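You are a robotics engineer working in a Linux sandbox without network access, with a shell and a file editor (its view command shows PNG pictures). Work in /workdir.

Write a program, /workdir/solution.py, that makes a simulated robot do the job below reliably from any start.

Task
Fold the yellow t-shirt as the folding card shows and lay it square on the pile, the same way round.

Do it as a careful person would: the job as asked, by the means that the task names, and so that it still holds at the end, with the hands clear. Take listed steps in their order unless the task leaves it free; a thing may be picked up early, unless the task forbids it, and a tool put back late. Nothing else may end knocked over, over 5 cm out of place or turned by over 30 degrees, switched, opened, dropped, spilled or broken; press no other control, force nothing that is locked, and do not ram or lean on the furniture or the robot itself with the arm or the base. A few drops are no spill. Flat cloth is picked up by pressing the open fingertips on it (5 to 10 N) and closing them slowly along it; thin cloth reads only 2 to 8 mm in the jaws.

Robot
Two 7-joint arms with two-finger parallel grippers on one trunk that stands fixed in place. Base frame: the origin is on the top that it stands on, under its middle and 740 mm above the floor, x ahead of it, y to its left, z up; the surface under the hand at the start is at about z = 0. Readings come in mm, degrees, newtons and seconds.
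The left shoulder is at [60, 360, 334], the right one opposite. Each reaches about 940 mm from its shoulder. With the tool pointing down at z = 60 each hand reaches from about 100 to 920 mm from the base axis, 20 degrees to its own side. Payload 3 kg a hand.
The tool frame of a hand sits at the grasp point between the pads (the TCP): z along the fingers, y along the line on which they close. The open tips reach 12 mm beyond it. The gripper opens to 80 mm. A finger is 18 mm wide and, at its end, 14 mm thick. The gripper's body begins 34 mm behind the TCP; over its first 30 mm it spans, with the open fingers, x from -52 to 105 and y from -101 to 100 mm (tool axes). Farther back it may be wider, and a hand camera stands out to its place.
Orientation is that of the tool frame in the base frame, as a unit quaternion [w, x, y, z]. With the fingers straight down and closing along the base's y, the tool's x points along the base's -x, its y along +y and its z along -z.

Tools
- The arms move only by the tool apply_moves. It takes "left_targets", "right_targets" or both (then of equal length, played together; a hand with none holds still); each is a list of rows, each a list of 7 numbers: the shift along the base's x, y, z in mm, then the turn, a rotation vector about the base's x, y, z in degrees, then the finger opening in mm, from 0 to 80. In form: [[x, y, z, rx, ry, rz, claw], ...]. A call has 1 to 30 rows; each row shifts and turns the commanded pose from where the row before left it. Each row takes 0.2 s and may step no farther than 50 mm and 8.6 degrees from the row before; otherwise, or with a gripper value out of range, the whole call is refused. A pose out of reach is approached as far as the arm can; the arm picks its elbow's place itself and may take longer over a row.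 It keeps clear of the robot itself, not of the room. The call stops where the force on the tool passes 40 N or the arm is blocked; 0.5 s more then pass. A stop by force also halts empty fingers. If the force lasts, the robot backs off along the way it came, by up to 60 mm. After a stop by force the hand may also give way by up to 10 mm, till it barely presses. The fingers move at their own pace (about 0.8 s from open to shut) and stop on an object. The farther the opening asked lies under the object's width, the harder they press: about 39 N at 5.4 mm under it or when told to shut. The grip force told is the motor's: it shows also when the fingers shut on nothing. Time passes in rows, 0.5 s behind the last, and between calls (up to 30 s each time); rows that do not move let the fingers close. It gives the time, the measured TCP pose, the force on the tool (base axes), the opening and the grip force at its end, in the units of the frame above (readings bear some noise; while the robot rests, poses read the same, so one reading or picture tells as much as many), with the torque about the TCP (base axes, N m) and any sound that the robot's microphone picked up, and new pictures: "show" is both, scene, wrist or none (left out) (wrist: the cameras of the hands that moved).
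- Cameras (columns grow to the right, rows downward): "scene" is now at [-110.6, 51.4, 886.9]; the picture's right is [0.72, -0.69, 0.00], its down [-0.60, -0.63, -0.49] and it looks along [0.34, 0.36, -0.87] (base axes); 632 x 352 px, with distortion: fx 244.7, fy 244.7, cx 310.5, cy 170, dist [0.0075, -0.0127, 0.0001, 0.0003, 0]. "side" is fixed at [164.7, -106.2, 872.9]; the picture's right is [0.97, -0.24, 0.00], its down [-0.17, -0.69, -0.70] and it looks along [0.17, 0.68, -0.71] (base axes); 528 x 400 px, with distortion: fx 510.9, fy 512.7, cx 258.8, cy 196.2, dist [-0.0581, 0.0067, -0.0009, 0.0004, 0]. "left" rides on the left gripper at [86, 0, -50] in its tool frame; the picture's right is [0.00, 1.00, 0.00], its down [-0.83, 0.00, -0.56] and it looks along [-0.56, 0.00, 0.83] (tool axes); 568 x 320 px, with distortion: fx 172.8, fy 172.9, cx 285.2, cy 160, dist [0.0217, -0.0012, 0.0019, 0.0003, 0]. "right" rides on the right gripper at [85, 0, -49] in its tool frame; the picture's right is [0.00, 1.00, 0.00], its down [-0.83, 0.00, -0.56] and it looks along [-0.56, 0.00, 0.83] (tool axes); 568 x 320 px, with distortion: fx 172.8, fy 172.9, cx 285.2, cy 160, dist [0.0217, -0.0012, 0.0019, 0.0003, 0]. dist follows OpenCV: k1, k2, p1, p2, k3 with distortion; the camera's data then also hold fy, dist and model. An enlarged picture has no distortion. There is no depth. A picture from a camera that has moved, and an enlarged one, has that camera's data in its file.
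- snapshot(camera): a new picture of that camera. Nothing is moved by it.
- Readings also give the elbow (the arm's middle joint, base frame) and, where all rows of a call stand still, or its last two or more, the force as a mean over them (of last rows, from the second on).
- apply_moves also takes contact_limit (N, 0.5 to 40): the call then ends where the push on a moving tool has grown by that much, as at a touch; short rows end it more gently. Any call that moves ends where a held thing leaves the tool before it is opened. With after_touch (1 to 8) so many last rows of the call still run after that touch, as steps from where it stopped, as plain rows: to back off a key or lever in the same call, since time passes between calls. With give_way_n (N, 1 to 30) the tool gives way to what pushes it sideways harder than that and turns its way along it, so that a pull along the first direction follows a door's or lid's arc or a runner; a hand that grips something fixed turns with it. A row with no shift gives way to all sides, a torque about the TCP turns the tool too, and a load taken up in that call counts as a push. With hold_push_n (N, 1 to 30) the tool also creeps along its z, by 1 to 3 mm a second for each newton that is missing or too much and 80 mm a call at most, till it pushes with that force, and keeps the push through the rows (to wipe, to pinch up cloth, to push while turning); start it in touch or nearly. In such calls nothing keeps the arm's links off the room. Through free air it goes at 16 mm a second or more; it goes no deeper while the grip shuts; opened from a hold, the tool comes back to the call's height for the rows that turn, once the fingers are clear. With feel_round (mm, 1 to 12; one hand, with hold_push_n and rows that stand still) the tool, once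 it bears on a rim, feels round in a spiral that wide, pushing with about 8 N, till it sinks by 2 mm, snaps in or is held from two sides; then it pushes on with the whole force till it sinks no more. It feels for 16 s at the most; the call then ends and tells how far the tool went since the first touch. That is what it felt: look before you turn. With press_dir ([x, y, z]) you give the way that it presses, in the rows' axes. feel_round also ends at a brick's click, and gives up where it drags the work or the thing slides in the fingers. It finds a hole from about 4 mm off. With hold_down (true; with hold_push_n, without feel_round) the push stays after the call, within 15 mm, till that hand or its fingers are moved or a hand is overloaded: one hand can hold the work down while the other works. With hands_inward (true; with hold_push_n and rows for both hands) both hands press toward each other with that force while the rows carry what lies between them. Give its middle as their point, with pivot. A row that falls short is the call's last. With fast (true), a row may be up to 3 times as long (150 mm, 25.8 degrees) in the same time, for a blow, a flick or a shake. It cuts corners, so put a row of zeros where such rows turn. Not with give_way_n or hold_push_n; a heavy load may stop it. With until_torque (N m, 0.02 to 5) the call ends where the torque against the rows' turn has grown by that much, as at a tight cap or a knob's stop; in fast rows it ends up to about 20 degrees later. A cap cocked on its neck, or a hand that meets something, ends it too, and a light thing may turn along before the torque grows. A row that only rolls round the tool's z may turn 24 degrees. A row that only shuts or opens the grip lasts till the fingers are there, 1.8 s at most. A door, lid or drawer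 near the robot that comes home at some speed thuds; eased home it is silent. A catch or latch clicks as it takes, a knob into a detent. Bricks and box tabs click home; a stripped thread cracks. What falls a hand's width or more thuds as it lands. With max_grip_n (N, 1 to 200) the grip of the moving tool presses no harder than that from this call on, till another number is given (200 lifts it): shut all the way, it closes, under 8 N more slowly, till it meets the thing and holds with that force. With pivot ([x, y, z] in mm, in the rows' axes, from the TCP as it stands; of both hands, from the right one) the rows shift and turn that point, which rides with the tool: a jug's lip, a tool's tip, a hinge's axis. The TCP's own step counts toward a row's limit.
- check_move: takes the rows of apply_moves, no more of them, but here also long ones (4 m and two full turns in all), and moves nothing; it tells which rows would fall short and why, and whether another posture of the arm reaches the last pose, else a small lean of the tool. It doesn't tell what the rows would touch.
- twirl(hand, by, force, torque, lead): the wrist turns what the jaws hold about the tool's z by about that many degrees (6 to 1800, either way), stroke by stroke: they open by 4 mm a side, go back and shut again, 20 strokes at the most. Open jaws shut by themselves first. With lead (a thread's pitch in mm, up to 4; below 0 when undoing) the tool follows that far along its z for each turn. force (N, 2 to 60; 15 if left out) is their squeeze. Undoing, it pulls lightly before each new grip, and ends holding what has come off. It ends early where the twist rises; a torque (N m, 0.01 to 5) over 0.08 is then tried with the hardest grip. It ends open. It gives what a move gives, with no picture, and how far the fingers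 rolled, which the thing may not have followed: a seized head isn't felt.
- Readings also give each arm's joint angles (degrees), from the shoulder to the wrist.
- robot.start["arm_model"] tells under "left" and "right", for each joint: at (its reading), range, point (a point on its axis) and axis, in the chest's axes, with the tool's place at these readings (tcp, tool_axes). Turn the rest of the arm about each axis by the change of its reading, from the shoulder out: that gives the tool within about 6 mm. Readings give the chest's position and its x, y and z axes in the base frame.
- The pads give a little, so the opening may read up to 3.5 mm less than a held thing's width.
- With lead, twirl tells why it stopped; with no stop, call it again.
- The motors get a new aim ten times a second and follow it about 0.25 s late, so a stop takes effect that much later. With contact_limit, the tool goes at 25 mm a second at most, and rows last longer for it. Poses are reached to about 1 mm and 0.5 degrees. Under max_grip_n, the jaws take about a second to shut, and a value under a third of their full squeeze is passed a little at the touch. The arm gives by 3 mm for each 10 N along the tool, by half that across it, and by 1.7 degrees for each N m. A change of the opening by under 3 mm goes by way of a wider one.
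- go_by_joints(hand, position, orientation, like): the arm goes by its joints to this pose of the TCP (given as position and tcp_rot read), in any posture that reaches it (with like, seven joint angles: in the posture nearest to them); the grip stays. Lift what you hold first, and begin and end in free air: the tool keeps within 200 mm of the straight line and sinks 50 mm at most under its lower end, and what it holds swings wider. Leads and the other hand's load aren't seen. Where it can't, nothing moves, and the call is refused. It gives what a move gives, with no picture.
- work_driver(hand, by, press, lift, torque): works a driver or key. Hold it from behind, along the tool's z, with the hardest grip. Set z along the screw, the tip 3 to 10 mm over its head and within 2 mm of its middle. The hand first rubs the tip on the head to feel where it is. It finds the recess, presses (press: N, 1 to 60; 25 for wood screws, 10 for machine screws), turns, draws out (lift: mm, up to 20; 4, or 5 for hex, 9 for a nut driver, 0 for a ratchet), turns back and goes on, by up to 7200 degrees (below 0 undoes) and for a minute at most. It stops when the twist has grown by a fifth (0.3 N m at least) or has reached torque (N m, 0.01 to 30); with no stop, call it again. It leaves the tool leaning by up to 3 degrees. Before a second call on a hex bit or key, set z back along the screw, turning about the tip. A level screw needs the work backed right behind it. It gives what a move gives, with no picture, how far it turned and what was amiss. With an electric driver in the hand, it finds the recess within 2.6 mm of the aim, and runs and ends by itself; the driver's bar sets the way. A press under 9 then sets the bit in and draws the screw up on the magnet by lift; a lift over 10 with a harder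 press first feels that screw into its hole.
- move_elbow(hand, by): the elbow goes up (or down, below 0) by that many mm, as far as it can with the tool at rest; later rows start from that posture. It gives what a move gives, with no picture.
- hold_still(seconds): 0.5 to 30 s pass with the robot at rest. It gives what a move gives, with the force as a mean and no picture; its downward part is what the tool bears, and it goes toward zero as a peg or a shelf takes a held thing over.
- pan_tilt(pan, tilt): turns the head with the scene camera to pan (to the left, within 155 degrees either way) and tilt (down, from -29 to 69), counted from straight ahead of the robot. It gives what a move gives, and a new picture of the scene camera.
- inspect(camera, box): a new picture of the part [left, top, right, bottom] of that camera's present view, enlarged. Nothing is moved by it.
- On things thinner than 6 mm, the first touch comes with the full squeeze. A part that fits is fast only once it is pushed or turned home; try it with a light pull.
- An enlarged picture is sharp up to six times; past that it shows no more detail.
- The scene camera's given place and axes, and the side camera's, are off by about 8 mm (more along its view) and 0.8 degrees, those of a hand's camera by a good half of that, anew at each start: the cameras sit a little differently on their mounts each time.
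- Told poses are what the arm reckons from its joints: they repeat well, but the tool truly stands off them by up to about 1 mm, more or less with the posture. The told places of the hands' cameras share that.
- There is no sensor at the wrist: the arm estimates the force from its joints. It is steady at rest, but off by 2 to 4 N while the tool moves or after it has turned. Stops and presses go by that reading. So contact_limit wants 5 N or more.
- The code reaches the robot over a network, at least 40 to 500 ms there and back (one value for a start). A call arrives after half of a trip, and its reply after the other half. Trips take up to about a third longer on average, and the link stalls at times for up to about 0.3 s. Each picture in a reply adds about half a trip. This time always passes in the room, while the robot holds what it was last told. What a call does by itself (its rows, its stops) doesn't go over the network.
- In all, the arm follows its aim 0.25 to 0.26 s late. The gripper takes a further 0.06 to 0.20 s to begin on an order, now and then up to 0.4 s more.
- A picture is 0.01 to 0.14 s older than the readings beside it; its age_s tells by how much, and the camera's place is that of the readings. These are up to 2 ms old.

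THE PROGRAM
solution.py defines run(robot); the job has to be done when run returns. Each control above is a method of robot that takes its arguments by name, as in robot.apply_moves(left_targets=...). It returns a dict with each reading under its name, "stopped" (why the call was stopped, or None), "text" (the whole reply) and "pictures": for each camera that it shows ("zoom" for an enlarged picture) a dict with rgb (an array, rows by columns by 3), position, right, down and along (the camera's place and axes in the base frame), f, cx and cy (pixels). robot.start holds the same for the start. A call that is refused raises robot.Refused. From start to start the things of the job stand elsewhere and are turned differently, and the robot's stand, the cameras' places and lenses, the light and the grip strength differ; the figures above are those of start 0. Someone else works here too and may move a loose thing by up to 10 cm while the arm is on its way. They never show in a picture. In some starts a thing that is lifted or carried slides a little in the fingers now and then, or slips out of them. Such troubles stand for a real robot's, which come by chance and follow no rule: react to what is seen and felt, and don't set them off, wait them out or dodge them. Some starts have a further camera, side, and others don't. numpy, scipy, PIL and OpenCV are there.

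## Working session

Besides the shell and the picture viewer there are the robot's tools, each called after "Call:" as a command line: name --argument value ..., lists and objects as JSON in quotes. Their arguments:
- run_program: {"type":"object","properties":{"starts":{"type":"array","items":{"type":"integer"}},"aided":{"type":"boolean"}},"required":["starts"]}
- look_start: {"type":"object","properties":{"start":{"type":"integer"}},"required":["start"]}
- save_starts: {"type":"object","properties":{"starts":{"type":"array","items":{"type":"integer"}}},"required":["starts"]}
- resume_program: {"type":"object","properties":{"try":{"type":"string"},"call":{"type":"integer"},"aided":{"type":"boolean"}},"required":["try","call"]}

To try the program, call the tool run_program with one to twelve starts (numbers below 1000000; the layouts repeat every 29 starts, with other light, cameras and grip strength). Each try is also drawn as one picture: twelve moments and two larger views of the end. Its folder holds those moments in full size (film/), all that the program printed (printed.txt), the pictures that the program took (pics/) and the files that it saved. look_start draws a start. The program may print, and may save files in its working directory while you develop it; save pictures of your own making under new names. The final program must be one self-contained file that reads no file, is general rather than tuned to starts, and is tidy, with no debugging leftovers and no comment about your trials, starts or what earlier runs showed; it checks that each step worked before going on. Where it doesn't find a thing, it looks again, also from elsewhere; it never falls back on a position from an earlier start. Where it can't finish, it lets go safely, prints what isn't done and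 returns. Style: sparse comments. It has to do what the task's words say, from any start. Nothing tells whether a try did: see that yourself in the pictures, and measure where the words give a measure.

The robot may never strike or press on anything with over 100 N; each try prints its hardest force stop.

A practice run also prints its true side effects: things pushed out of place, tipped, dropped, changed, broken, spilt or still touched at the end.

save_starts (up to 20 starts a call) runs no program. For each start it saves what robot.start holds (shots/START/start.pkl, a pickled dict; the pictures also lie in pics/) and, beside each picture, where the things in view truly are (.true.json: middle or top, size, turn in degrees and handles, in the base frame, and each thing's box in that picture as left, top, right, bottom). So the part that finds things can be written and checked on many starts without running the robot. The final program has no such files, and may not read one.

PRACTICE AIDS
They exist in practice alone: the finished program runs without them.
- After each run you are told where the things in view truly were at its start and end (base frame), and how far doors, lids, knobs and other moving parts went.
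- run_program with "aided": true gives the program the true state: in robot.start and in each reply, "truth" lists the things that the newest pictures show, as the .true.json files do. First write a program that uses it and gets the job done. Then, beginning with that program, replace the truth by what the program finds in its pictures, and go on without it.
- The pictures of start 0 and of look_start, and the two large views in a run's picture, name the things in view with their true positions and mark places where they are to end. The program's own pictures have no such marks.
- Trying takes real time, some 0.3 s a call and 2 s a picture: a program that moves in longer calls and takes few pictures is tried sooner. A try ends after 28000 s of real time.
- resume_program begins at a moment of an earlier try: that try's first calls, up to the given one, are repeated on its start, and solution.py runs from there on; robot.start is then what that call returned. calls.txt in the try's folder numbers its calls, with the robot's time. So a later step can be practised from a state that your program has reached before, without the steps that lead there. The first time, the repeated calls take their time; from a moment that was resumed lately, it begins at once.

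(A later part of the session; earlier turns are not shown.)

View /workdir/pics/m0.png

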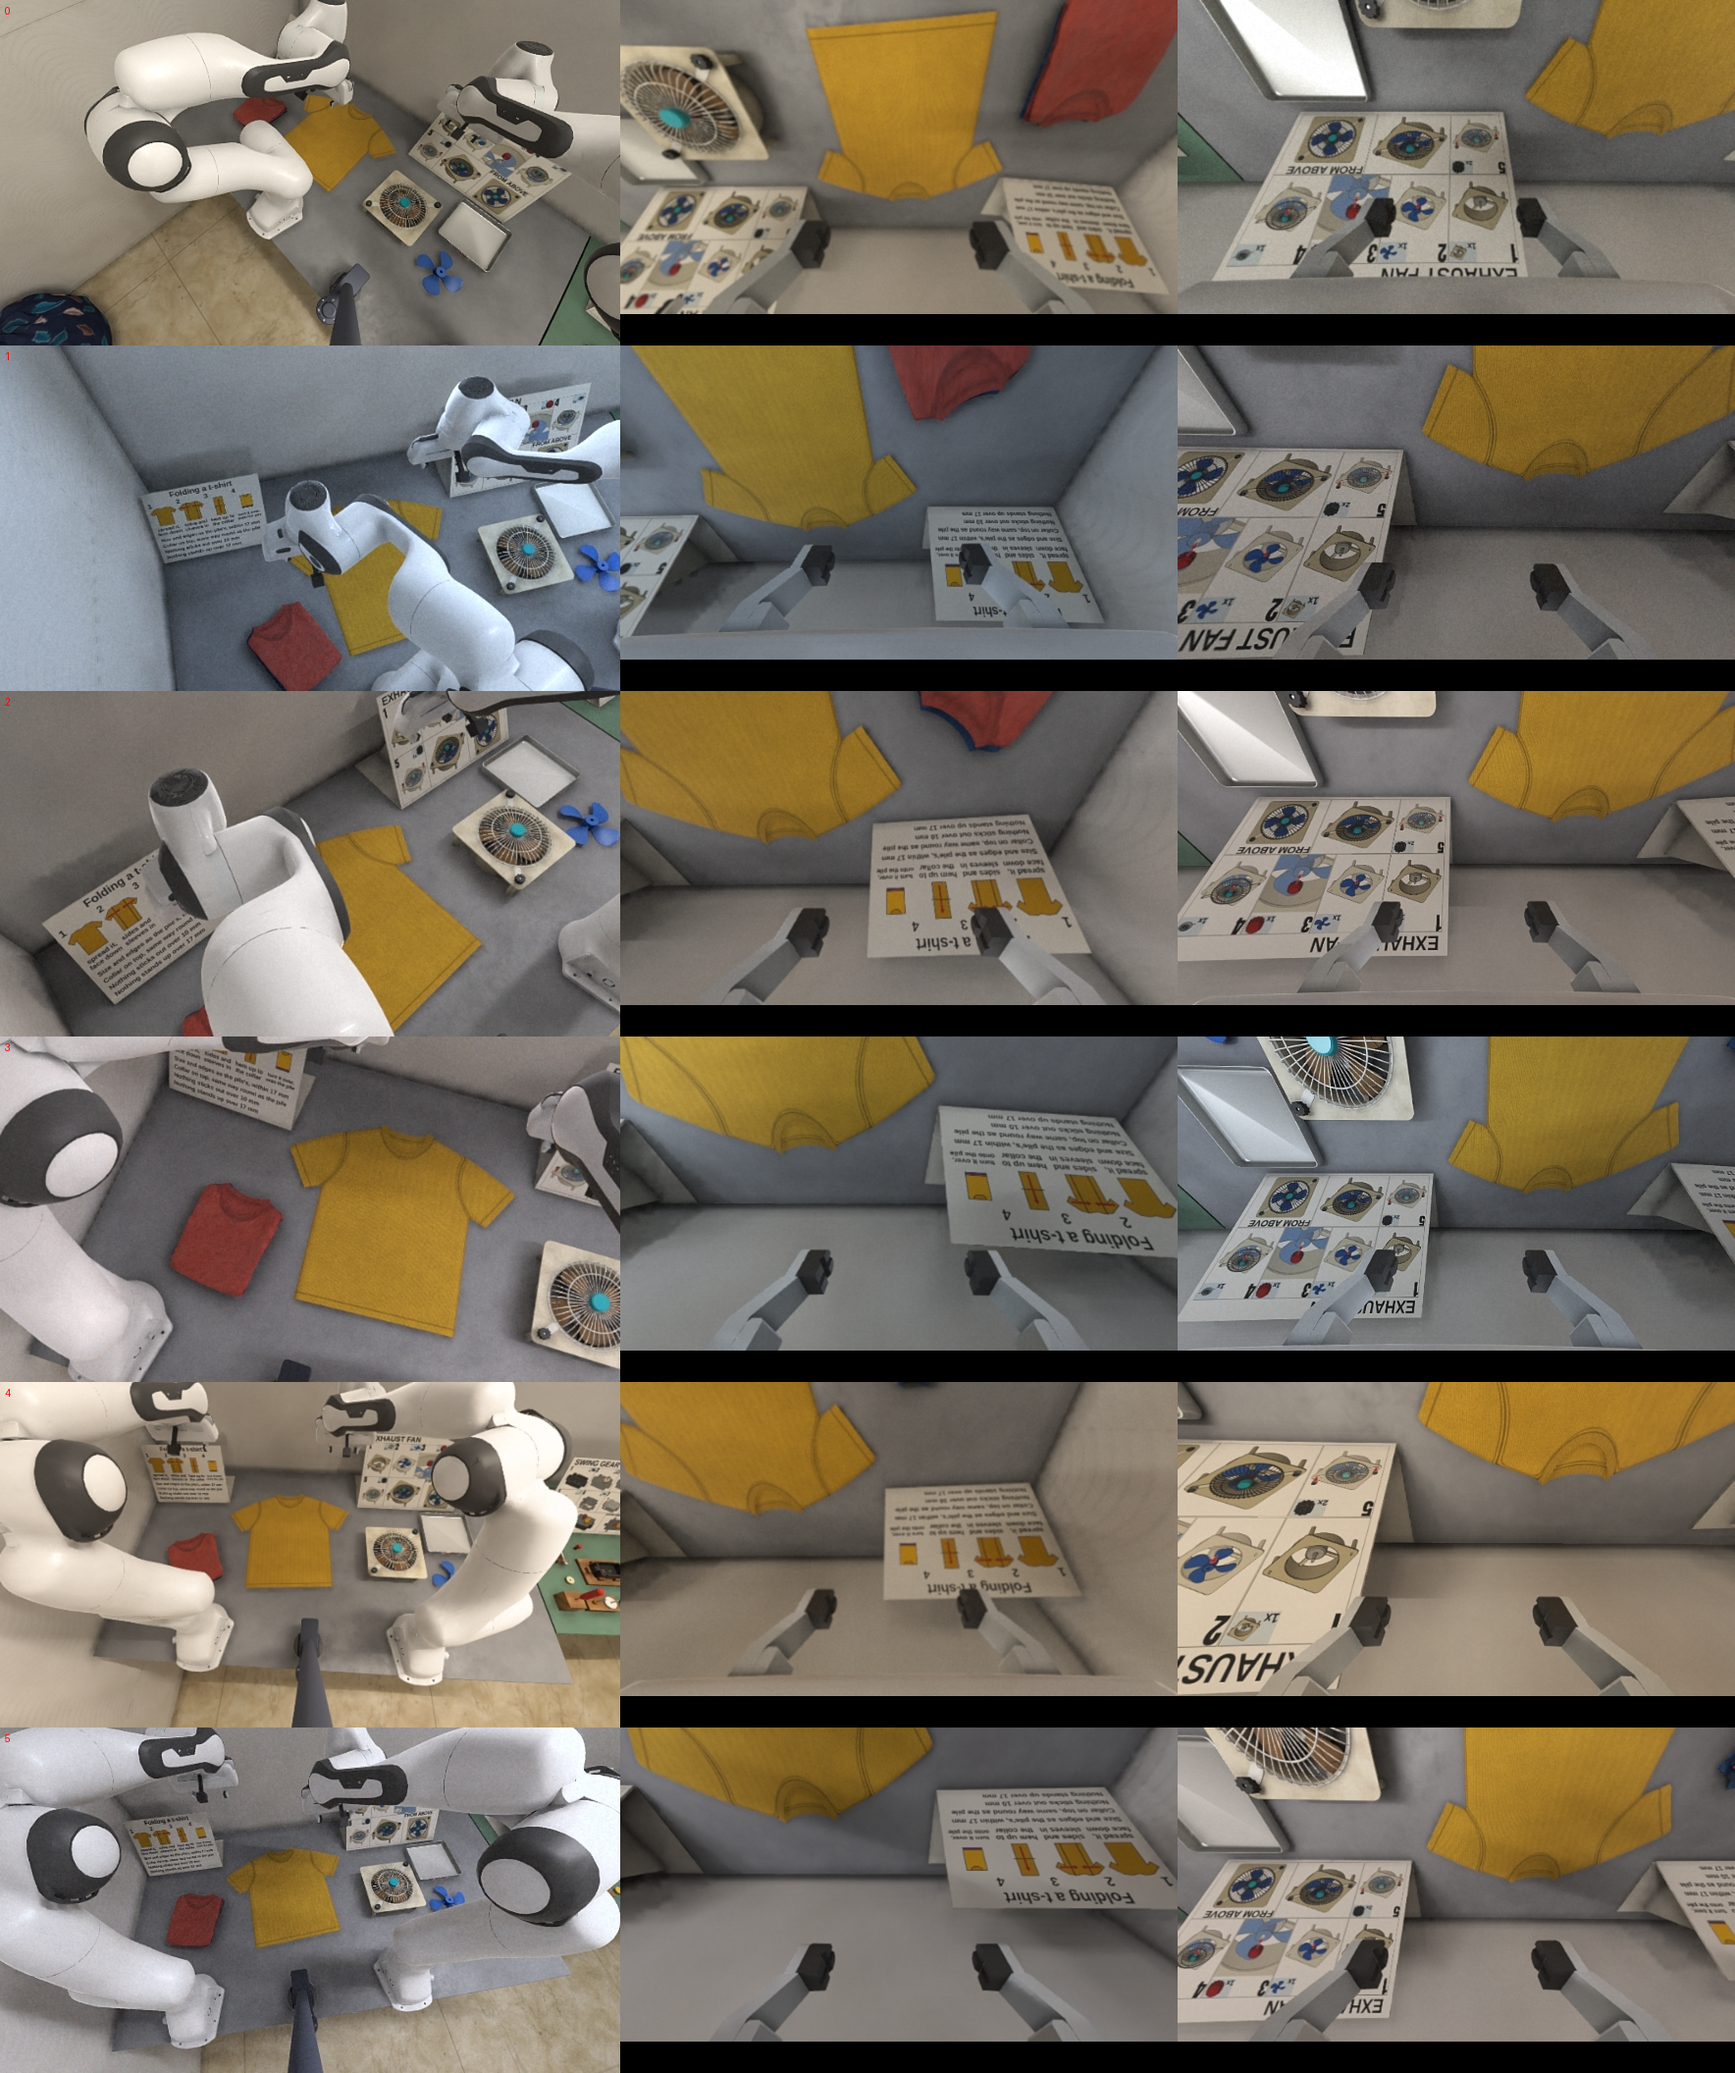

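```bash
cd /workdir; cat > summ.py <<'E'
import pickle, json, glob, sys, numpy as np, os
ss=sorted(int(d) for d in os.listdir('shots'))
for i in ss:
    s=pickle.load(open(f'shots/{i}/start.pkl','rb'))
    th={}
    for f in glob.glob(f'shots/{i}/pics/*.true.json'):
        for t in json.load(open(f))['things']: th[t['name']]=t
    g=lambda n:(str([int(v) for v in th[n]['centre'][:2]])+str(th[n].get('yaw',''))) if n in th else '-'
    print(i,'Y',g('yellow t-shirt'),'R',g('folded red t-shirt'),'C',g('folding card'),'F',g('exhaust fan'),'cam',s['pictures']['scene']['position'].round().tolist(),s['pictures']['scene']['f'],s.get('head pan, tilt'),'side' in s['pictures'], s['pictures']['left']['f'])
E
python3 summ.py
cat > solution.py <<'E'
import numpy as np
def run(robot):
    r=robot.inspect(camera='scene',box=[160,0,345,105])
    print(r['text'])
    r=robot.inspect(camera='left',box=[310,60,568,230])
    r=robot.inspect(camera='scene',box=[155,135,315,275])
    r=robot.inspect(camera='scene',box=[280,80,540,310])
    print({k:v for k,v in r['pictures']['zoom'].items() if k!='rgb'}, r['pictures']['zoom']['rgb'].shape)
E
```

```text
0 Y [436, 451] R - C - F [350, 40]-90.0 cam [-111.0, 51.0, 887.0] 244.7 [46.1, 60.4] True 172.8
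1 Y [436, 301] R [249, 595]-64.0 C [657, 755]-91.0 F [350, -110]-90.0 cam [3.0, 629.0, 1347.0] 483.4 None True 172.8
2 Y [436, 1] R [343, 393]-120.0 C [676, 372]-86.0 F [350, -410]-90.0 cam [160.0, 369.0, 991.0] 483.4 None True 172.8
3 Y [436, -100] R [273, 223]-96.0 C [657, 332]-94.0 F [350, -510]-90.0 cam [54.0, -19.0, 997.0] 483.4 None True 172.8
4 Y [436, 100] R [292, 453]-64.0 C [662, 548]-88.0 F [350, -310]-90.0 cam [-91.0, 5.0, 885.0] 249.8 [4.0, 62.2] True 172.8
5 Y [436, 0] R - C [672, 443]-90.0 F [350, -410]-90.0 cam [-91.0, -10.0, 885.0] 240.1 [-7.9, 61.8] True 172.8
6 Y [436, 201] R [250, 525]-88.0 C [651, 646]-93.0 F [350, -210]-90.0 cam [671.0, 479.0, 1019.0] 483.4 None True 172.8
7 Y [402, 426] R - C - F [300, 40]-90.0 cam [-10.0, 643.0, 1060.0] 483.4 None True 172.8
8 Y [436, 0] R [422, 392]-78.0 C [684, 407]-92.0 F [350, -410]-90.0 cam [96.0, 199.0, 1007.0] 483.4 None True 172.8
9 Y [436, 300] R [209, 610]-78.0 C [665, 731]-99.0 F [350, -110]-90.0 cam [536.0, 302.0, 1043.0] 483.4 None True 172.8
10 Y [436, 0] R [335, 371]-100.0 C [664, 400]-98.0 F [350, -410]-90.0 cam [-90.0, 0.0, 886.0] 243.6 [0.4, 61.1] True 172.8
11 Y [436, 1] R [347, 392]-94.0 C [665, 418]-89.0 F [350, -410]-90.0 cam [112.0, -19.0, 1003.0] 483.4 None True 172.8
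12 Y [436, 0] R [342, 416]-102.0 C [642, 457]-88.0 F [350, -410]-90.0 cam [200.0, 384.0, 1028.0] 468.4 None True 172.8
13 Y [436, 0] R [351, 371]-88.0 C [668, 418]-96.0 F [350, -410]-90.0 cam [-93.0, 12.0, 884.0] 272.9 [10.5, 62.6] True 172.8
14 Y [436, 200] R [241, 547]-85.0 C [689, 535]-90.0 F [350, -210]-90.0 cam [476.0, 131.0, 989.0] 483.4 None True 172.8
15 Y [436, 1] R [386, 389]-69.0 C [682, 401]-92.0 F [350, -410]-90.0 cam [285.0, 152.0, 1092.0] 387.6 None True 172.8
16 Y [436, 1] R [340, 373]-72.0 C [645, 439]-87.0 F [350, -410]-90.0 cam [623.0, 245.0, 1040.0] 483.4 None True 172.8
17 Y [436, -99] R - C [627, 349]-85.0 F [350, -510]-90.0 cam [443.0, 126.0, 1093.0] 483.4 None True 172.8
18 Y [436, 201] R [258, 563]-89.0 C [657, 605]-86.0 F [350, -210]-90.0 cam [573.0, 355.0, 1014.0] 483.4 None True 172.8
19 Y [436, 201] R [214, 555]-90.0 C [652, 621]-87.0 F [350, -210]-90.0 cam [-96.0, 31.0, 886.0] 278.1 [25.9, 61.0] True 172.8
20 Y [436, 200] R [223, 565]-96.0 C [656, 625]-85.0 F [350, -210]-90.0 cam [429.0, 303.0, 1056.0] 483.4 None True 172.8
21 Y [436, 300] R [260, 601]-119.0 C [649, 738]-94.0 F [350, -110]-90.0 cam [571.0, 478.0, 1075.0] 483.4 None True 172.8
22 Y [436, 0] R [341, 397]-67.0 C [652, 431]-81.0 F [350, -410]-90.0 cam [192.0, -132.0, 984.0] 437.2 None True 172.8
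23 Y [436, 1] R [346, 415]-72.0 C [668, 447]-96.0 F [350, -410]-90.0 cam [-88.0, 1.0, 887.0] 268.6 [1.1, 60.3] True 172.8
24 Y [436, 0] R - C [600, 441]-87.0 F [350, -410]-90.0 cam [69.0, 70.0, 1016.0] 483.4 None True 172.8
25 Y [436, 100] R [298, 484]-116.0 C [586, 550]-91.0 F [350, -310]-90.0 cam [158.0, 374.0, 1029.0] 483.4 None True 172.8
26 Y [436, -99] R - C [638, 337]-95.0 F [350, -510]-90.0 cam [43.0, -24.0, 1028.0] 483.4 None True 172.8
27 Y [452, 175] R [263, 511]-95.0 C [630, 644]-99.0 F [350, -210]-90.0 cam [460.0, 215.0, 1030.0] 483.4 None True 172.8
28 Y [436, 201] R [263, 551]-118.0 C [676, 598]-85.0 F [350, -210]-90.0 cam [-91.0, 14.0, 886.0] 264.0 [11.6, 61.2] True 172.8
```

Call:
run_program --starts '[3]'

```text
start 3: the program ran to its end; ended at 1 s after 4 calls; force stops 0; side effects: none; picture: runs/005_start3/film.png
truly, at the start (base frame, mm): yellow t-shirt middle [436.0, -100.0, 2.0], its own corners (two of the hem, then the upper outer ends) [[193.0, 50.0, 2.0], [217.0, -282.0, 2.0], [568.0, -343.0, 3.0], [533.0, 160.0, 3.0]], the middle of its top edge [639.0, -85.0, 2.0], 100% lying open; folding card middle [657.0, 332.0, 107.0], turned -94.0 degrees; small wire guard middle [350.0, -510.0, 77.0], turned -90.0 degrees; spinner nut middle [350.0, -510.0, 61.0], turned -90.0 degrees; black thumb nut middle [264.0, -424.0, 70.0], turned -90.0 degrees; cracked propeller middle [350.0, -510.0, 40.0], turned -70.0 degrees; exhaust fan middle [350.0, -510.0, 37.0], turned -90.0 degrees; black thumb nut middle [436.0, -596.0, 70.0], turned -90.0 degrees; leaflet middle [689.0, -600.0, 133.0], turned -90.0 degrees; folded red t-shirt middle [273.0, 223.0, 31.0], turned -96.0 degrees
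truly, at the end (base frame, mm): yellow t-shirt middle [436.0, -100.0, 2.0], its own corners (two of the hem, then the upper outer ends) [[193.0, 50.0, 2.0], [217.0, -282.0, 2.0], [568.0, -343.0, 3.0], [533.0, 160.0, 3.0]], the middle of its top edge [639.0, -85.0, 2.0], 100% lying open; folding card middle [657.0, 332.0, 107.0], turned -94.0 degrees; small wire guard middle [350.0, -510.0, 77.0], turned -90.0 degrees; spinner nut middle [350.0, -510.0, 61.0], turned -90.0 degrees; black thumb nut middle [264.0, -424.0, 70.0], turned -90.0 degrees; cracked propeller middle [350.0, -510.0, 40.0], turned -70.0 degrees; exhaust fan middle [350.0, -510.0, 37.0], turned -90.0 degrees; black thumb nut middle [436.0, -596.0, 70.0], turned -90.0 degrees; leaflet middle [689.0, -600.0, 133.0], turned -90.0 degrees; folded red t-shirt middle [273.0, 223.0, 31.0], turned -96.0 degrees
3.35 times; it has an f, cx and cy of its own
{'position': array([ 53.8, -18.9, 996.7]), 'right': array([ 0.3012, -0.9536,  0.    ]), 'down': array([-0.8892, -0.2809, -0.3611]), 'along': array([ 0.3444,  0.1088, -0.9325]), 'f': 738.3, 'cx': 164.2, 'cy': 137.3, 'age_s': 0.127} (351, 632, 3)
```

```bash
cd /workdir; ls runs/005_start3 runs/005_start3/*/; cat runs/005_start3/calls.txt; python3 - <<'E'
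from PIL import Image
import glob
fs=sorted(glob.glob('/workdir/runs/005_start3/pics/*zoom*.png'));print(fs)
ims=[Image.open(f) for f in fs]
ims[1]=ims[1].rotate(180)
W=Image.new('RGB',(1300,720))
for i,im in enumerate(ims): W.paste(im,((i%2)*650,(i//2)*360))
W.save('pics/card.png')
E
```

```text
runs/005_start3:
calls.txt
film
film.png
pics
printed.txt
solution.py

runs/005_start3/film/:
00_0s.png
01_0s.png
02_0s.png
03_0s.png
04_0s.png
05_0s.png
06_1s.png
07_1s.png
08_1s.png
09_1s.png
10_1s.png
11_1s.png

runs/005_start3/pics/:
000_left.json
000_left.png
000_right.json
000_right.png
000_scene.json
000_scene.png
000_side.json
000_side.png
001_zoom.json
001_zoom.png
002_zoom.json
002_zoom.png
003_zoom.json
003_zoom.png
004_zoom.json
004_zoom.png
1 0.1 s inspect
2 0.2 s inspect
3 0.4 s inspect
4 0.5 s inspect
['/workdir/runs/005_start3/pics/001_zoom.png', '/workdir/runs/005_start3/pics/002_zoom.png', '/workdir/runs/005_start3/pics/003_zoom.png', '/workdir/runs/005_start3/pics/004_zoom.png']
```

View /workdir/pics/card.png

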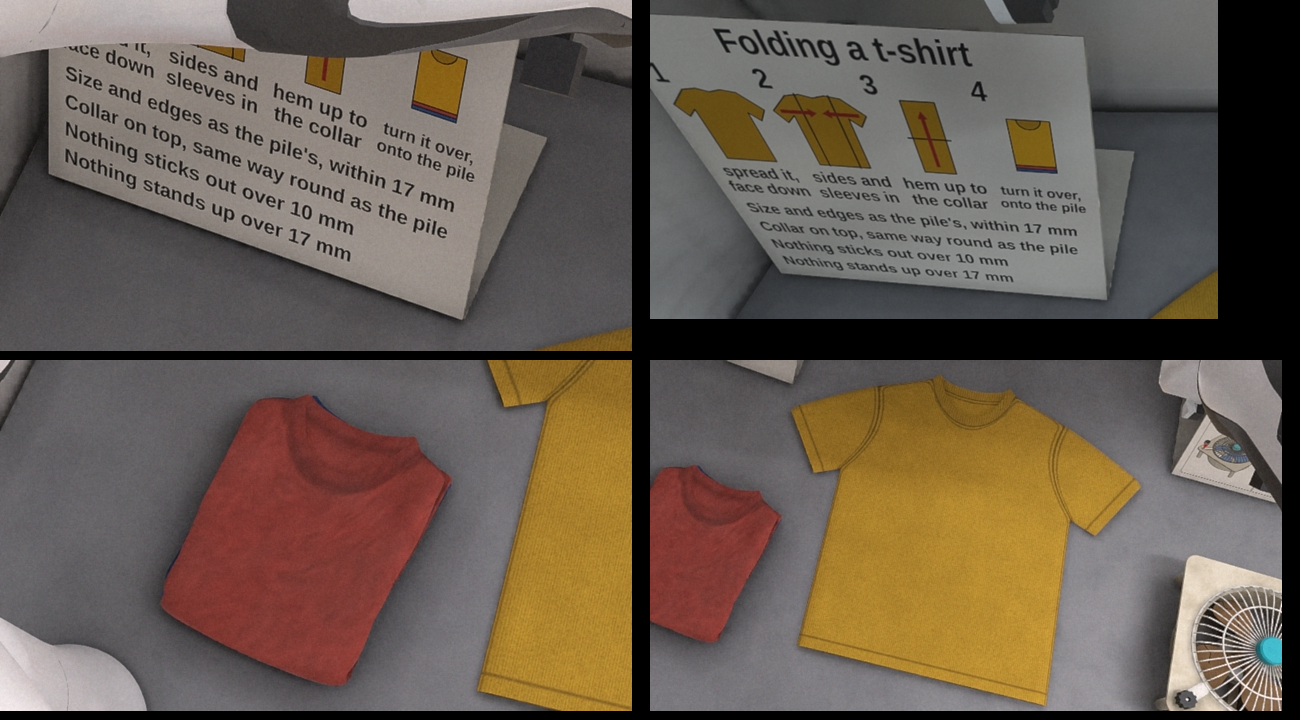

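```bash
cd /workdir; cat > dv.py <<'E'
import json, glob, numpy as np, cv2
from PIL import Image
def load(f):
    d=json.load(open(f[:-4]+'.json')); d={k:(np.array(v,float) if isinstance(v,list) else v) for k,v in d.items()}
    d['rgb']=np.array(Image.open(f).convert('RGB')); return d
def project(p,P):
    q=np.asarray(P,float)-p['position']
    z=q@p['along']; z=np.where(z>1,z,np.nan); x=q@p['right']/z; y=q@p['down']/z
    if 'dist' in p:
        k1,k2,p1,p2,k3=p['dist']; r2=x*x+y*y; r2=np.where(r2<5,r2,np.nan); s=1+k1*r2+k2*r2**2+k3*r2**3
        x,y=x*s+2*p1*x*y+p2*(r2+2*x*x), y*s+p1*(r2+2*y*y)+2*p2*x*y
    return np.stack([p['cx']+p['f']*x,p['cy']+p.get('fy',p['f'])*y],-1)
def top(p,x0,x1,y0,y1,z=2,res=1.0,grid=50):
    xs=np.arange(x1,x0,-res); ys=np.arange(y1,y0,-res)
    X,Y=np.meshgrid(xs,ys,indexing='ij')
    uv=np.nan_to_num(project(p,np.stack([X,Y,np.full_like(X,z)],-1)),nan=-10).astype(np.float32)
    im=cv2.remap(p['rgb'],uv[...,0],uv[...,1],cv2.INTER_CUBIC)
    if grid:
        for x in range(int(np.ceil(x0/grid))*grid,int(x1),grid):
            for y in range(int(np.ceil(y0/grid))*grid,int(y1),grid):
                cv2.circle(im,(int((y1-y)/res),int((x1-x)/res)),1,(0,255,255),-1)
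            if x%100==0: cv2.putText(im,str(x),(0,int((x1-x)/res)+4),0,0.35,(255,255,255))
        for y in range(int(np.ceil(y0/100))*100,int(y1),100): cv2.putText(im,str(y),(int((y1-y)/res)-10,10),0,0.35,(255,255,255))
    return im
def sheet(ims,out,cols=3,w=None,labels=None):
    if w: ims=[cv2.resize(i,(w,int(i.shape[0]*w/i.shape[1])),interpolation=cv2.INTER_AREA) for i in ims]
    H=max(i.shape[0] for i in ims); W=max(i.shape[1] for i in ims); rows=-(-len(ims)//cols)
    S=np.zeros((H*rows,W*min(cols,len(ims)),3),np.uint8)
    for k,i in enumerate(ims):
        i=np.ascontiguousarray(i).copy()
        if labels: cv2.putText(i,str(labels[k]),(4,i.shape[0]-6),0,0.45,(0,255,0),1)
        S[k//cols*H:k//cols*H+i.shape[0],k%cols*W:k%cols*W+i.shape[1]]=i
    Image.fromarray(S).save(out)
E
python3 - <<'E'
from dv import *
p=load('runs/005_start3/pics/004_zoom.png')
a=top(p,150,700,-400,330,res=1)
p=load('shots/15/pics/000_right.png')
b=top(p,450,850,-400,330,res=1)
sheet([a,b],'pics/t.png',2)
import pickle
ims=[];lab=[]
for i in range(29):
    s=pickle.load(open(f'shots/{i}/start.pkl','rb'))
    y=json.load(open(glob.glob(f'shots/{i}/pics/000_scene.true.json')[0]))['things']
    c=[t for t in y if t['name']=='yellow t-shirt']
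    cy=c[0]['centre'][1] if c else 0
    ims.append(top(s['pictures']['scene'],50,800,cy-350,cy+650,res=4,grid=0));lab.append(i)
sheet(ims,'pics/t2.png',6,labels=lab)
E
```

```text
(no output)
```

View /workdir/pics/t.png

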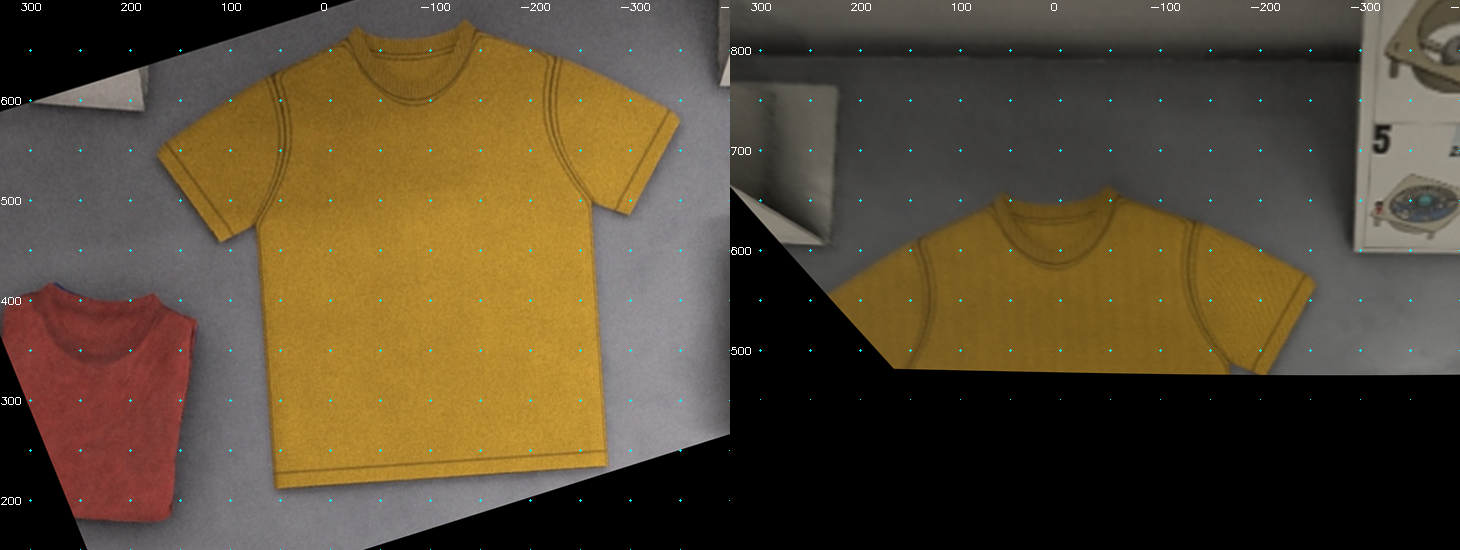

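View /workdir/pics/t2.png

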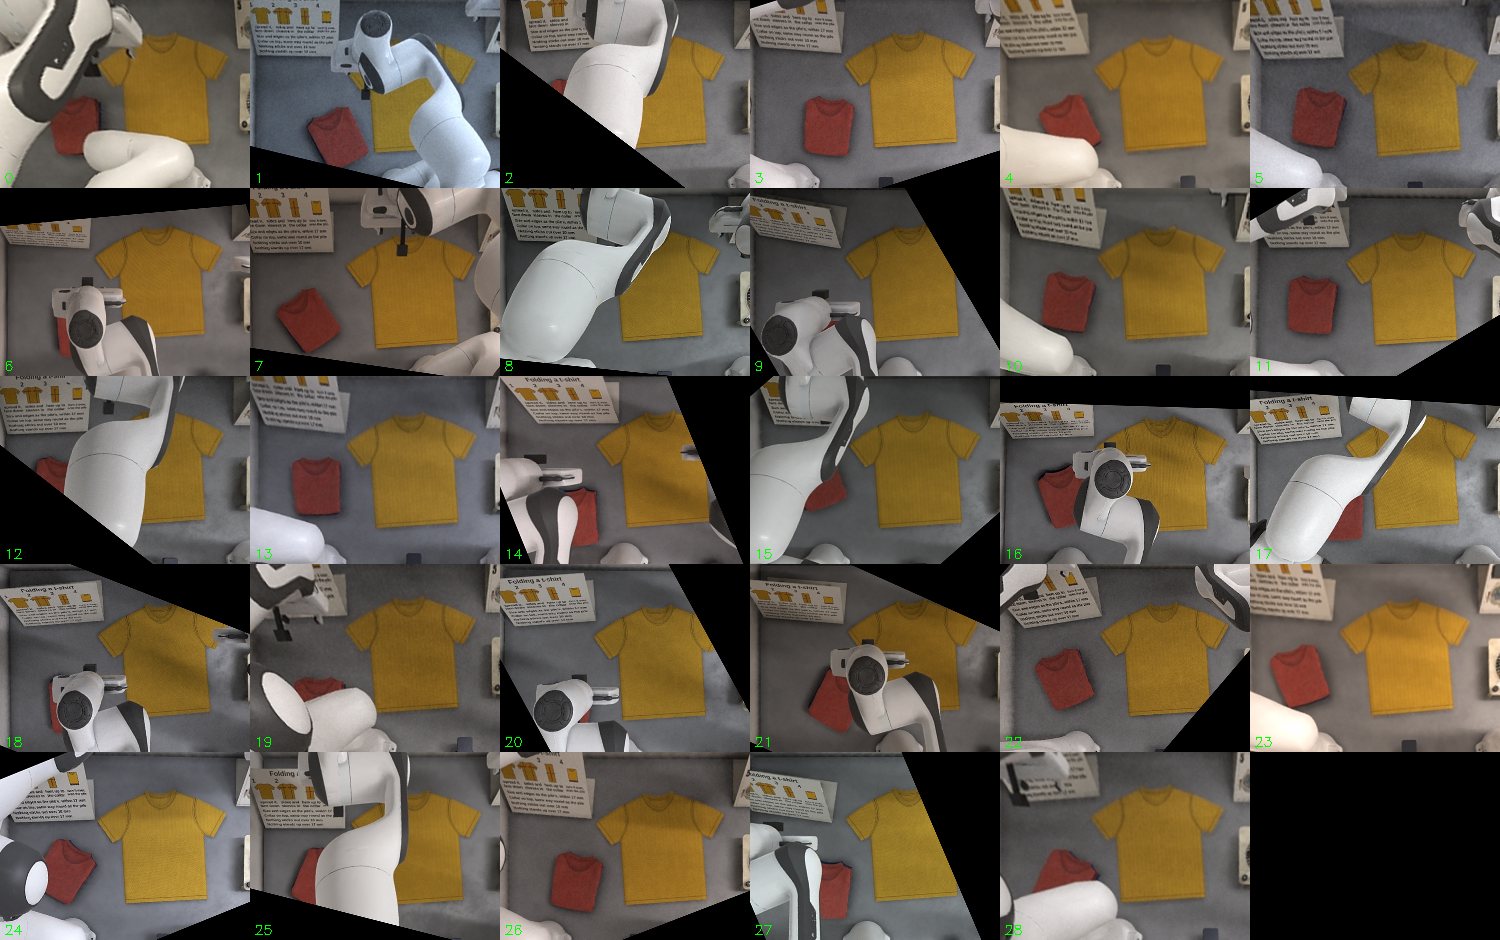

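```bash
cd /workdir; cat > lib0.py <<'E'
import time
import numpy as np
from scipy.spatial.transform import Rotation as Rot

DOWN = np.diag([-1.0, 1.0, -1.0])

def rv(v):
    return Rot.from_rotvec(np.asarray(v, float), degrees=True).as_matrix()

def down(yaw=0.0, lean=(0, 0, 0)):
    return rv(lean) @ rv([0, 0, yaw]) @ DOWN

class Bot:
    def __init__(self, robot):
        self.r = robot
        self.s = robot.start
        self.gap = {h: (80.0 if self.s[h + '_finger_gap'] > 70 else 0.0 if self.s[h+'_grasp_force']>5 else self.s[h + '_finger_gap']) for h in ('left', 'right')}
        self.t0 = time.time()

    def pose(self, h):
        w, x, y, z = self.s[h + '_tcp_rot']
        return np.array(self.s[h + '_position'], float), Rot.from_quat([x, y, z, w]).as_matrix()

    def log(self, tag, h):
        s = self.s
        print(f"{tag}: t={s['clock']} wall={time.time()-self.t0:.0f} p={s[h+'_position']} F={s[h+'_contact_force']} gap={s[h+'_finger_gap']} g={s[h+'_grasp_force']} stop={s['stopped']}")

    def play(self, rows, **kw):
        n = max(len(v) for v in rows.values())
        for i in range(0, n, 30):
            self.s = self.r.apply_moves(**{h + '_targets': v[i:i + 30] for h, v in rows.items()}, **kw)
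            if self.s['stopped']:
                break
        return self.s

    def path(self, h, pts, step=45.0, turn=8.0, gap=None, **kw):
        p, R = self.pose(h)
        if gap is not None:
            self.gap[h] = gap
        rows = []
        for q, Q in pts:
            q = np.asarray(q, float)
            Q = R if Q is None else Q
            w = Rot.from_matrix(Q @ R.T).as_rotvec(degrees=True)
            n = int(max(1, np.ceil(np.linalg.norm(q - p) / step), np.ceil(np.linalg.norm(w) / turn)))
            rows += [[*map(float, (q - p) / n), *map(float, w / n), self.gap[h]]] * n
            p, R = q, Q
        return self.play({h: rows}, **kw)

    def go(self, h, q, Q=None, **kw):
        return self.path(h, [(q, Q)], **kw)

    def grip(self, h, gaps, **kw):
        self.gap[h] = gaps[-1]
        return self.play({h: [[0, 0, 0, 0, 0, 0, float(g)] for g in gaps]}, **kw)

    def look(self, cam, P, half=100):
        p = self.s['pictures'].get(cam) if cam in ('left', 'right') else self.r.start['pictures'].get(cam)
        if p is None:
            p = self.r.snapshot(camera=cam)['pictures'][cam]
        q = np.asarray(P, float) - p['position']
        z = q @ p['along']
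        u, v = p['cx'] + p['f'] * (q @ p['right']) / z, p['cy'] + p['f'] * (q @ p['down']) / z
        H, W = p['rgb'].shape[:2]
        a = half * p['f'] / z
        box = [max(0, u - a * 1.3), max(0, v - a), min(W, u + a * 1.3), min(H, v + a)]
        r = self.r.inspect(camera=cam, box=[int(b) for b in box])
        for t in r.get('truth', []) or []:
            if 'yellow' in t['name']:
                print('   truth', {k: v for k, v in t.items() if k not in ('name', 'box')})
        return r
E
cat > e1.py <<'E'

def run(robot):
    b = Bot(robot)
    O = np.array([205., -116, 0]); a = np.radians(4.1)
    U = np.array([np.cos(a), np.sin(a), 0]); V = np.array([-np.sin(a), np.cos(a), 0])
    W = lambda u, v, z: O + u * U + v * V + [0, 0, z]
    h = 'left'
    b.go(h, W(330, 215, 120), down(-25), gap=40); b.log('above', h)
    b.go(h, W(330, 215, 25)); b.log('near', h)
    b.go(h, W(330, 215, 0), contact_limit=6, show='wrist'); b.log('touch', h); print(b.s['text'])
    b.grip(h, [40, 40, 40], hold_push_n=7); b.log('press', h)
    b.grip(h, [34, 28, 22, 16, 10, 4, 0, 0, 0], hold_push_n=7, show='wrist'); b.log('shut', h)
    b.go(h, W(330, 205, 60), step=15, show='wrist'); b.log('lift', h)
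    b.look('scene', W(330, 200, 20), 120)
    b.path(h, [(W(330, 160, 110), None), (W(330, 90, 125), None)], step=20, show='wrist'); b.log('top', h)
    b.look('scene', W(250, 50, 20), 250)
    b.path(h, [(W(330, 20, 100), None), (W(330, -30, 45), None), (W(330, -35, 25), None)], step=20, show='wrist'); b.log('down', h)
    b.look('scene', W(250, 50, 20), 250)
    b.grip(h, [40, 40, 40], show='wrist')
    b.path(h, [(W(330, -35, 100), None), (W(300, 200, 320), down(0))], show='wrist'); b.log('away', h)
    b.look('scene', W(250, 0, 0), 250)
E
cat lib0.py e1.py > solution.py
```

```text
(no output)
```

Call:
run_program --starts '[3]' --aided true

```text
start 3: the program ran to its end; ended at 25 s after 14 calls; force stops 0; side effects: none; picture: runs/006_start3/film.png
truly, at the start (base frame, mm): yellow t-shirt middle [436.0, -100.0, 2.0], its own corners (two of the hem, then the upper outer ends) [[193.0, 50.0, 2.0], [217.0, -282.0, 2.0], [568.0, -343.0, 3.0], [533.0, 160.0, 3.0]], the middle of its top edge [639.0, -85.0, 2.0], 100% lying open; folding card middle [657.0, 332.0, 107.0], turned -94.0 degrees; small wire guard middle [350.0, -510.0, 77.0], turned -90.0 degrees; spinner nut middle [350.0, -510.0, 61.0], turned -90.0 degrees; black thumb nut middle [264.0, -424.0, 70.0], turned -90.0 degrees; cracked propeller middle [350.0, -510.0, 40.0], turned -70.0 degrees; exhaust fan middle [350.0, -510.0, 37.0], turned -90.0 degrees; black thumb nut middle [436.0, -596.0, 70.0], turned -90.0 degrees; leaflet middle [689.0, -600.0, 133.0], turned -90.0 degrees; folded red t-shirt middle [273.0, 223.0, 31.0], turned -96.0 degrees
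truly, at the end (base frame, mm): yellow t-shirt middle [447.0, -123.0, 5.0], its own corners (two of the hem, then the upper outer ends) [[265.0, 46.0, 3.0], [224.0, -264.0, 2.0], [571.0, -329.0, 2.0], [538.0, -99.0, 9.0]], the middle of its top edge [642.0, -72.0, 2.0], 76% lying open; small wire guard middle [350.0, -510.0, 77.0], turned -90.0 degrees; spinner nut middle [350.0, -510.0, 61.0], turned -90.0 degrees; black thumb nut middle [264.0, -424.0, 70.0], turned -90.0 degrees; folding card middle [657.0, 332.0, 107.0], turned -94.0 degrees; folded red t-shirt middle [273.0, 223.0, 31.0], turned -96.0 degrees; cracked propeller middle [350.0, -510.0, 40.0], turned -70.0 degrees; exhaust fan middle [350.0, -510.0, 37.0], turned -90.0 degrees; black thumb nut middle [436.0, -596.0, 70.0], turned -90.0 degrees; folded blue t-shirt middle [283.0, 221.0, 10.0], turned -98.0 degrees; leaflet middle [689.0, -600.0, 133.0], turned -90.0 degrees
nger_gap: 40.0
left_grasp_force: 0.1
left_joint angles: [21.7, 31.1, 4.6, 131.0, -7.6, 18.2, 8.0]
left_elbow: [275.0, 267.1, 562.0]
right_position: [485.5, -323.6, 339.8]
right_tcp_rot: [0.0, 0.0, 1.0, 0.0]
right_contact_force: [1.0, 0.1, 0.1]
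right_wrist_torque: [0.12, 0.17, -0.12]
right_finger_gap: 79.9
right_grasp_force: 0.1
right_joint angles: [0.2, -21.2, 4.3, 139.8, 1.8, 61.4, 3.4]
right_elbow: [22.0, -354.1, 657.9]
left joints allow a turn about the tool's z of: [250.0, -160.0]
chest position: [0.1, -0.0, 334.0]
chest axes: [[1.0, 0.0, 0.0], [0.0, 1.0, 0.0], [0.0, 0.0, 1.0]]
stopped in row 1 (left hand): the force on the tool changed by as much as was asked; the commanded pose now lies on the row's line, as far along as the tool got
press: t=5.5 wall=12 p=[519.3, 121.9, 14.7] F=[-1.0, 1.9, 7.0] gap=40.0 g=0.1 stop=None
shut: t=13.8 wall=48 p=[519.3, 121.8, 14.8] F=[0.8, -0.6, 7.4] gap=4.6 g=4.9 stop=None
lift: t=15.3 wall=55 p=[519.0, 112.7, 57.2] F=[0.3, -0.3, -1.3] gap=4.6 g=4.7 stop=None
   truth {'centre': [443.0, -86.0, 5.0], 'corners': [[201.0, 65.0, 2.0], [225.0, -267.0, 2.0], [571.0, -329.0, 2.0], [566.0, 110.0, 39.0]], 'top_z': 60.0, 'own_corners': [[201.0, 65.0, 2.0], [225.0, -267.0, 2.0], [571.0, -329.0, 2.0], [518.0, 128.0, 27.0]], 'lies_open': 1.0, 'neck': [642.0, -71.0, 2.0]}
top: t=17.7 wall=65 p=[527.4, -3.8, 125.3] F=[2.1, 1.5, -1.3] gap=4.6 g=4.1 stop=None
   truth {'centre': [445.0, -102.0, 15.0], 'corners': [[224.0, -264.0, 2.0], [561.0, -337.0, 3.0], [655.0, -16.0, 2.0], [230.0, 68.0, 2.0]], 'top_z': 128.0, 'own_corners': [[230.0, 68.0, 2.0], [224.0, -264.0, 2.0], [571.0, -329.0, 2.0], [527.0, 13.0, 95.0]], 'lies_open': 0.86, 'neck': [642.0, -71.0, 2.0]}
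down: t=20.5 wall=81 p=[536.3, -126.8, 25.1] F=[2.2, 0.9, 2.0] gap=4.6 g=4.9 stop=None
   truth {'centre': [447.0, -123.0, 5.0], 'corners': [[224.0, -264.0, 2.0], [561.0, -337.0, 3.0], [654.0, -17.0, 4.0], [265.0, 46.0, 3.0]], 'top_z': 35.0, 'own_corners': [[265.0, 46.0, 3.0], [224.0, -264.0, 2.0], [571.0, -329.0, 2.0], [537.0, -104.0, 10.0]], 'lies_open': 0.76, 'neck': [642.0, -72.0, 2.0]}
away: t=24.9 wall=96 p=[490.2, 104.9, 319.4] F=[2.4, -0.5, -0.2] gap=39.4 g=0.0 stop=None
   truth {'centre': [447.0, -123.0, 5.0], 'corners': [[224.0, -264.0, 2.0], [561.0, -337.0, 3.0], [654.0, -17.0, 4.0], [265.0, 46.0, 3.0]], 'top_z': 38.0, 'own_corners': [[265.0, 46.0, 3.0], [224.0, -264.0, 2.0], [571.0, -329.0, 2.0], [538.0, -99.0, 9.0]], 'lies_open': 0.76, 'neck': [642.0, -72.0, 2.0]}
```

```bash
cd /workdir; head -8 runs/006_start3/printed.txt | cut -c1-200; cat > sh.py <<'E'
import sys,glob
from dv import *
d=sys.argv[1]; pat=sys.argv[2] if len(sys.argv)>2 else ''
if not d.startswith('runs'): d=sorted(glob.glob(f'runs/{d}*'))[-1]
cols=int(sys.argv[3]) if len(sys.argv)>3 else 3
w=int(sys.argv[4]) if len(sys.argv)>4 else 480
import re
fs=[f for f in sorted(glob.glob(d+'/pics/*.png')) if '/000_' not in f and re.search(pat,f.split('/')[-1])]
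sheet([np.array(Image.open(f).convert('RGB')) for f in fs],'pics/s.png',cols,w,[f.split('/')[-1][:-4] for f in fs])
print(len(fs))
E
python3 sh.py 006
```

```text
above: t=1.6 wall=1 p=[518.2, 121.9, 120.7] F=[1.1, 2.2, 0.5] gap=40.0 g=0.0 stop=None
near: t=2.8 wall=2 p=[519.9, 121.6, 24.0] F=[-0.5, 1.0, 0.5] gap=40.0 g=0.1 stop=None
touch: t=4.2 wall=7 p=[519.1, 122.0, 15.1] F=[0.4, 0.2, 1.9] gap=40.0 g=0.1 stop=stopped in row 1 (left hand): the force on the tool changed by as much as was asked; the commanded pose now lies on the
clock: 4.2
left_position: [519.1, 122.0, 15.1]
left_tcp_rot: [-0.001, 0.216, 0.976, 0.0]
left_contact_force: [0.4, 0.2, 1.9]
left_wrist_torque: [-0.01, 0.0, -0.14]
11
```

View /workdir/pics/s.png

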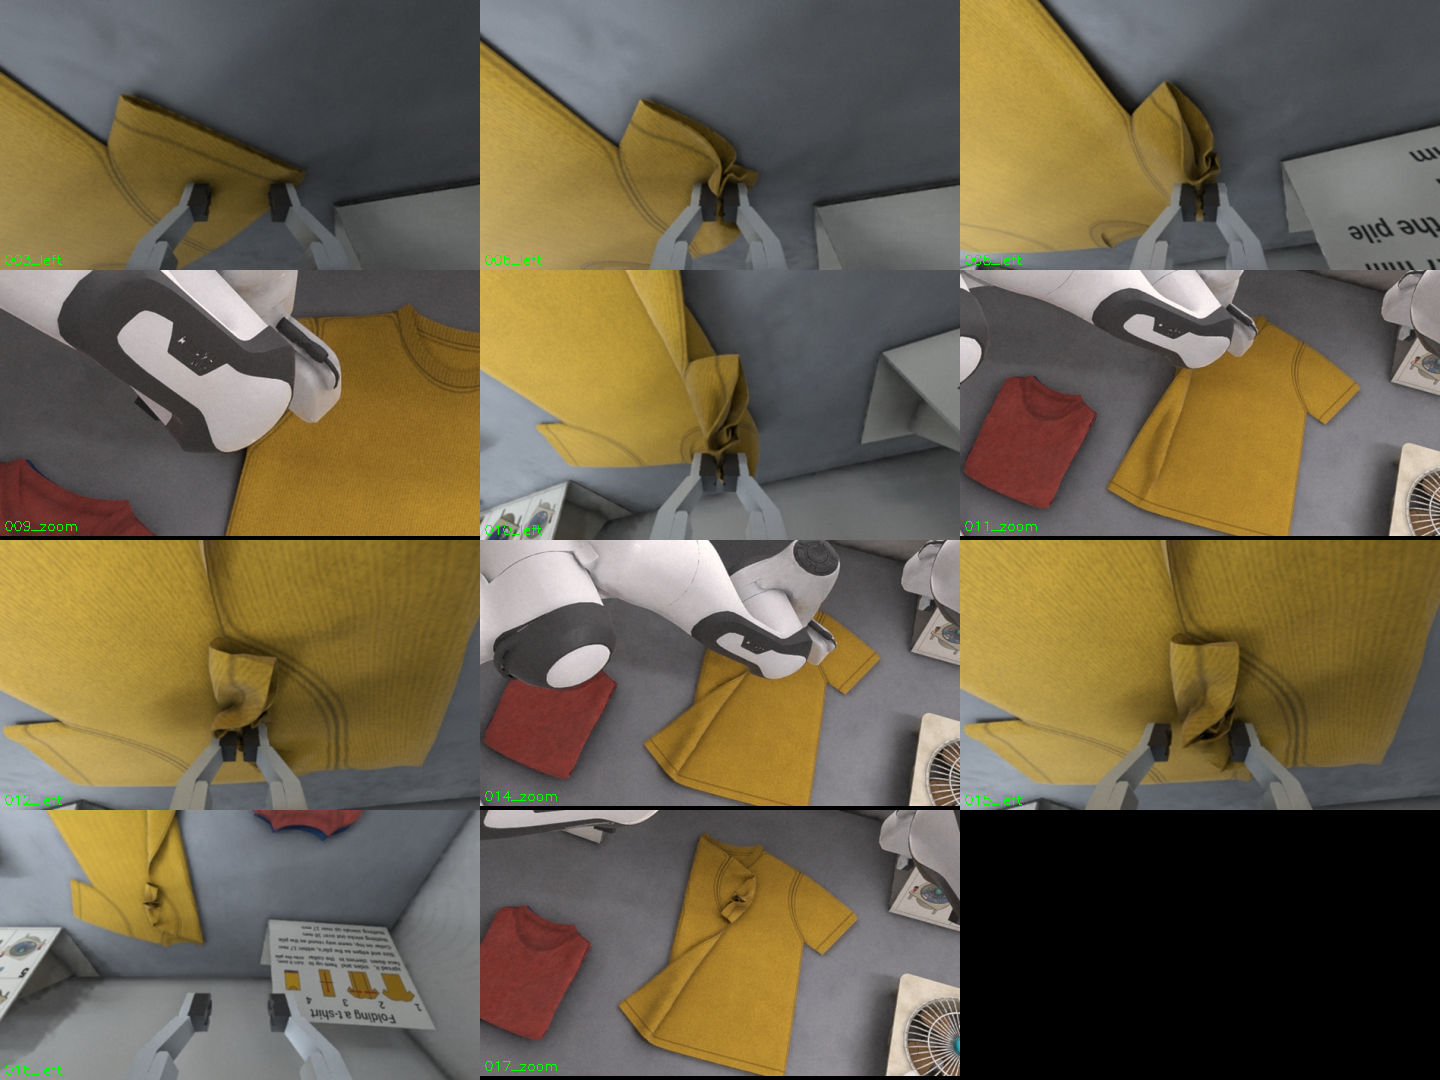

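```bash
cd /workdir; cat > e2.py <<'E'

def run(robot):
    b = Bot(robot)
    O = np.array([205., -116, 0]); a = np.radians(4.1)
    U = np.array([np.cos(a), np.sin(a), 0]); V = np.array([-np.sin(a), np.cos(a), 0])
    W = lambda u, v, z: O + u * U + v * V + [0, 0, z]
    b.go('left', [400, 300, 350])
    h = 'right'
    b.go(h, W(400, 0, 60), down(4), show='wrist'); b.log('above', h)
    b.look(h, W(410, 0, 2), 60)
    b.go(h, W(415, 0, 50), down(184 - 360 + 90), show='wrist'); b.log('above', h)
    b.look(h, W(410, 0, 2), 60)
    b.go('left', [290, 223, 100], show='wrist')
    b.look('left', [340, 223, 40], 70)
    b.go('left', [400, 300, 350])
    # pinch beside the collar, closing along the edge, and lay it back
    b.go(h, W(408, -95, 25), down(4-25), gap=24)
    b.go(h, W(408, -95, 0), contact_limit=6); b.log('touch', h)
    b.grip(h, [24, 24], hold_push_n=7, show='wrist'); b.log('press', h)
    b.grip(h, [16, 8, 0], hold_push_n=7, show='wrist'); b.log('shut', h)
    b.path(h, [(W(380, -95, 80), None), (W(300, -95, 130), None), (W(190, -95, 100), None), (W(110, -95, 30), None)], step=25, show='wrist'); b.log('down', h)
    b.grip(h, [40], show='wrist')
    b.path(h, [(W(110, -95, 100), None), (W(250, 0, 130), down(4))], show='wrist'); b.log('away', h)
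    b.look(h, W(220, 0, 0), 120)
    b.go(h, W(300, -300, 300))
    b.look('scene', W(250, 0, 0), 200)
E
cat lib0.py e2.py > solution.py
```

```text
(no output)
```

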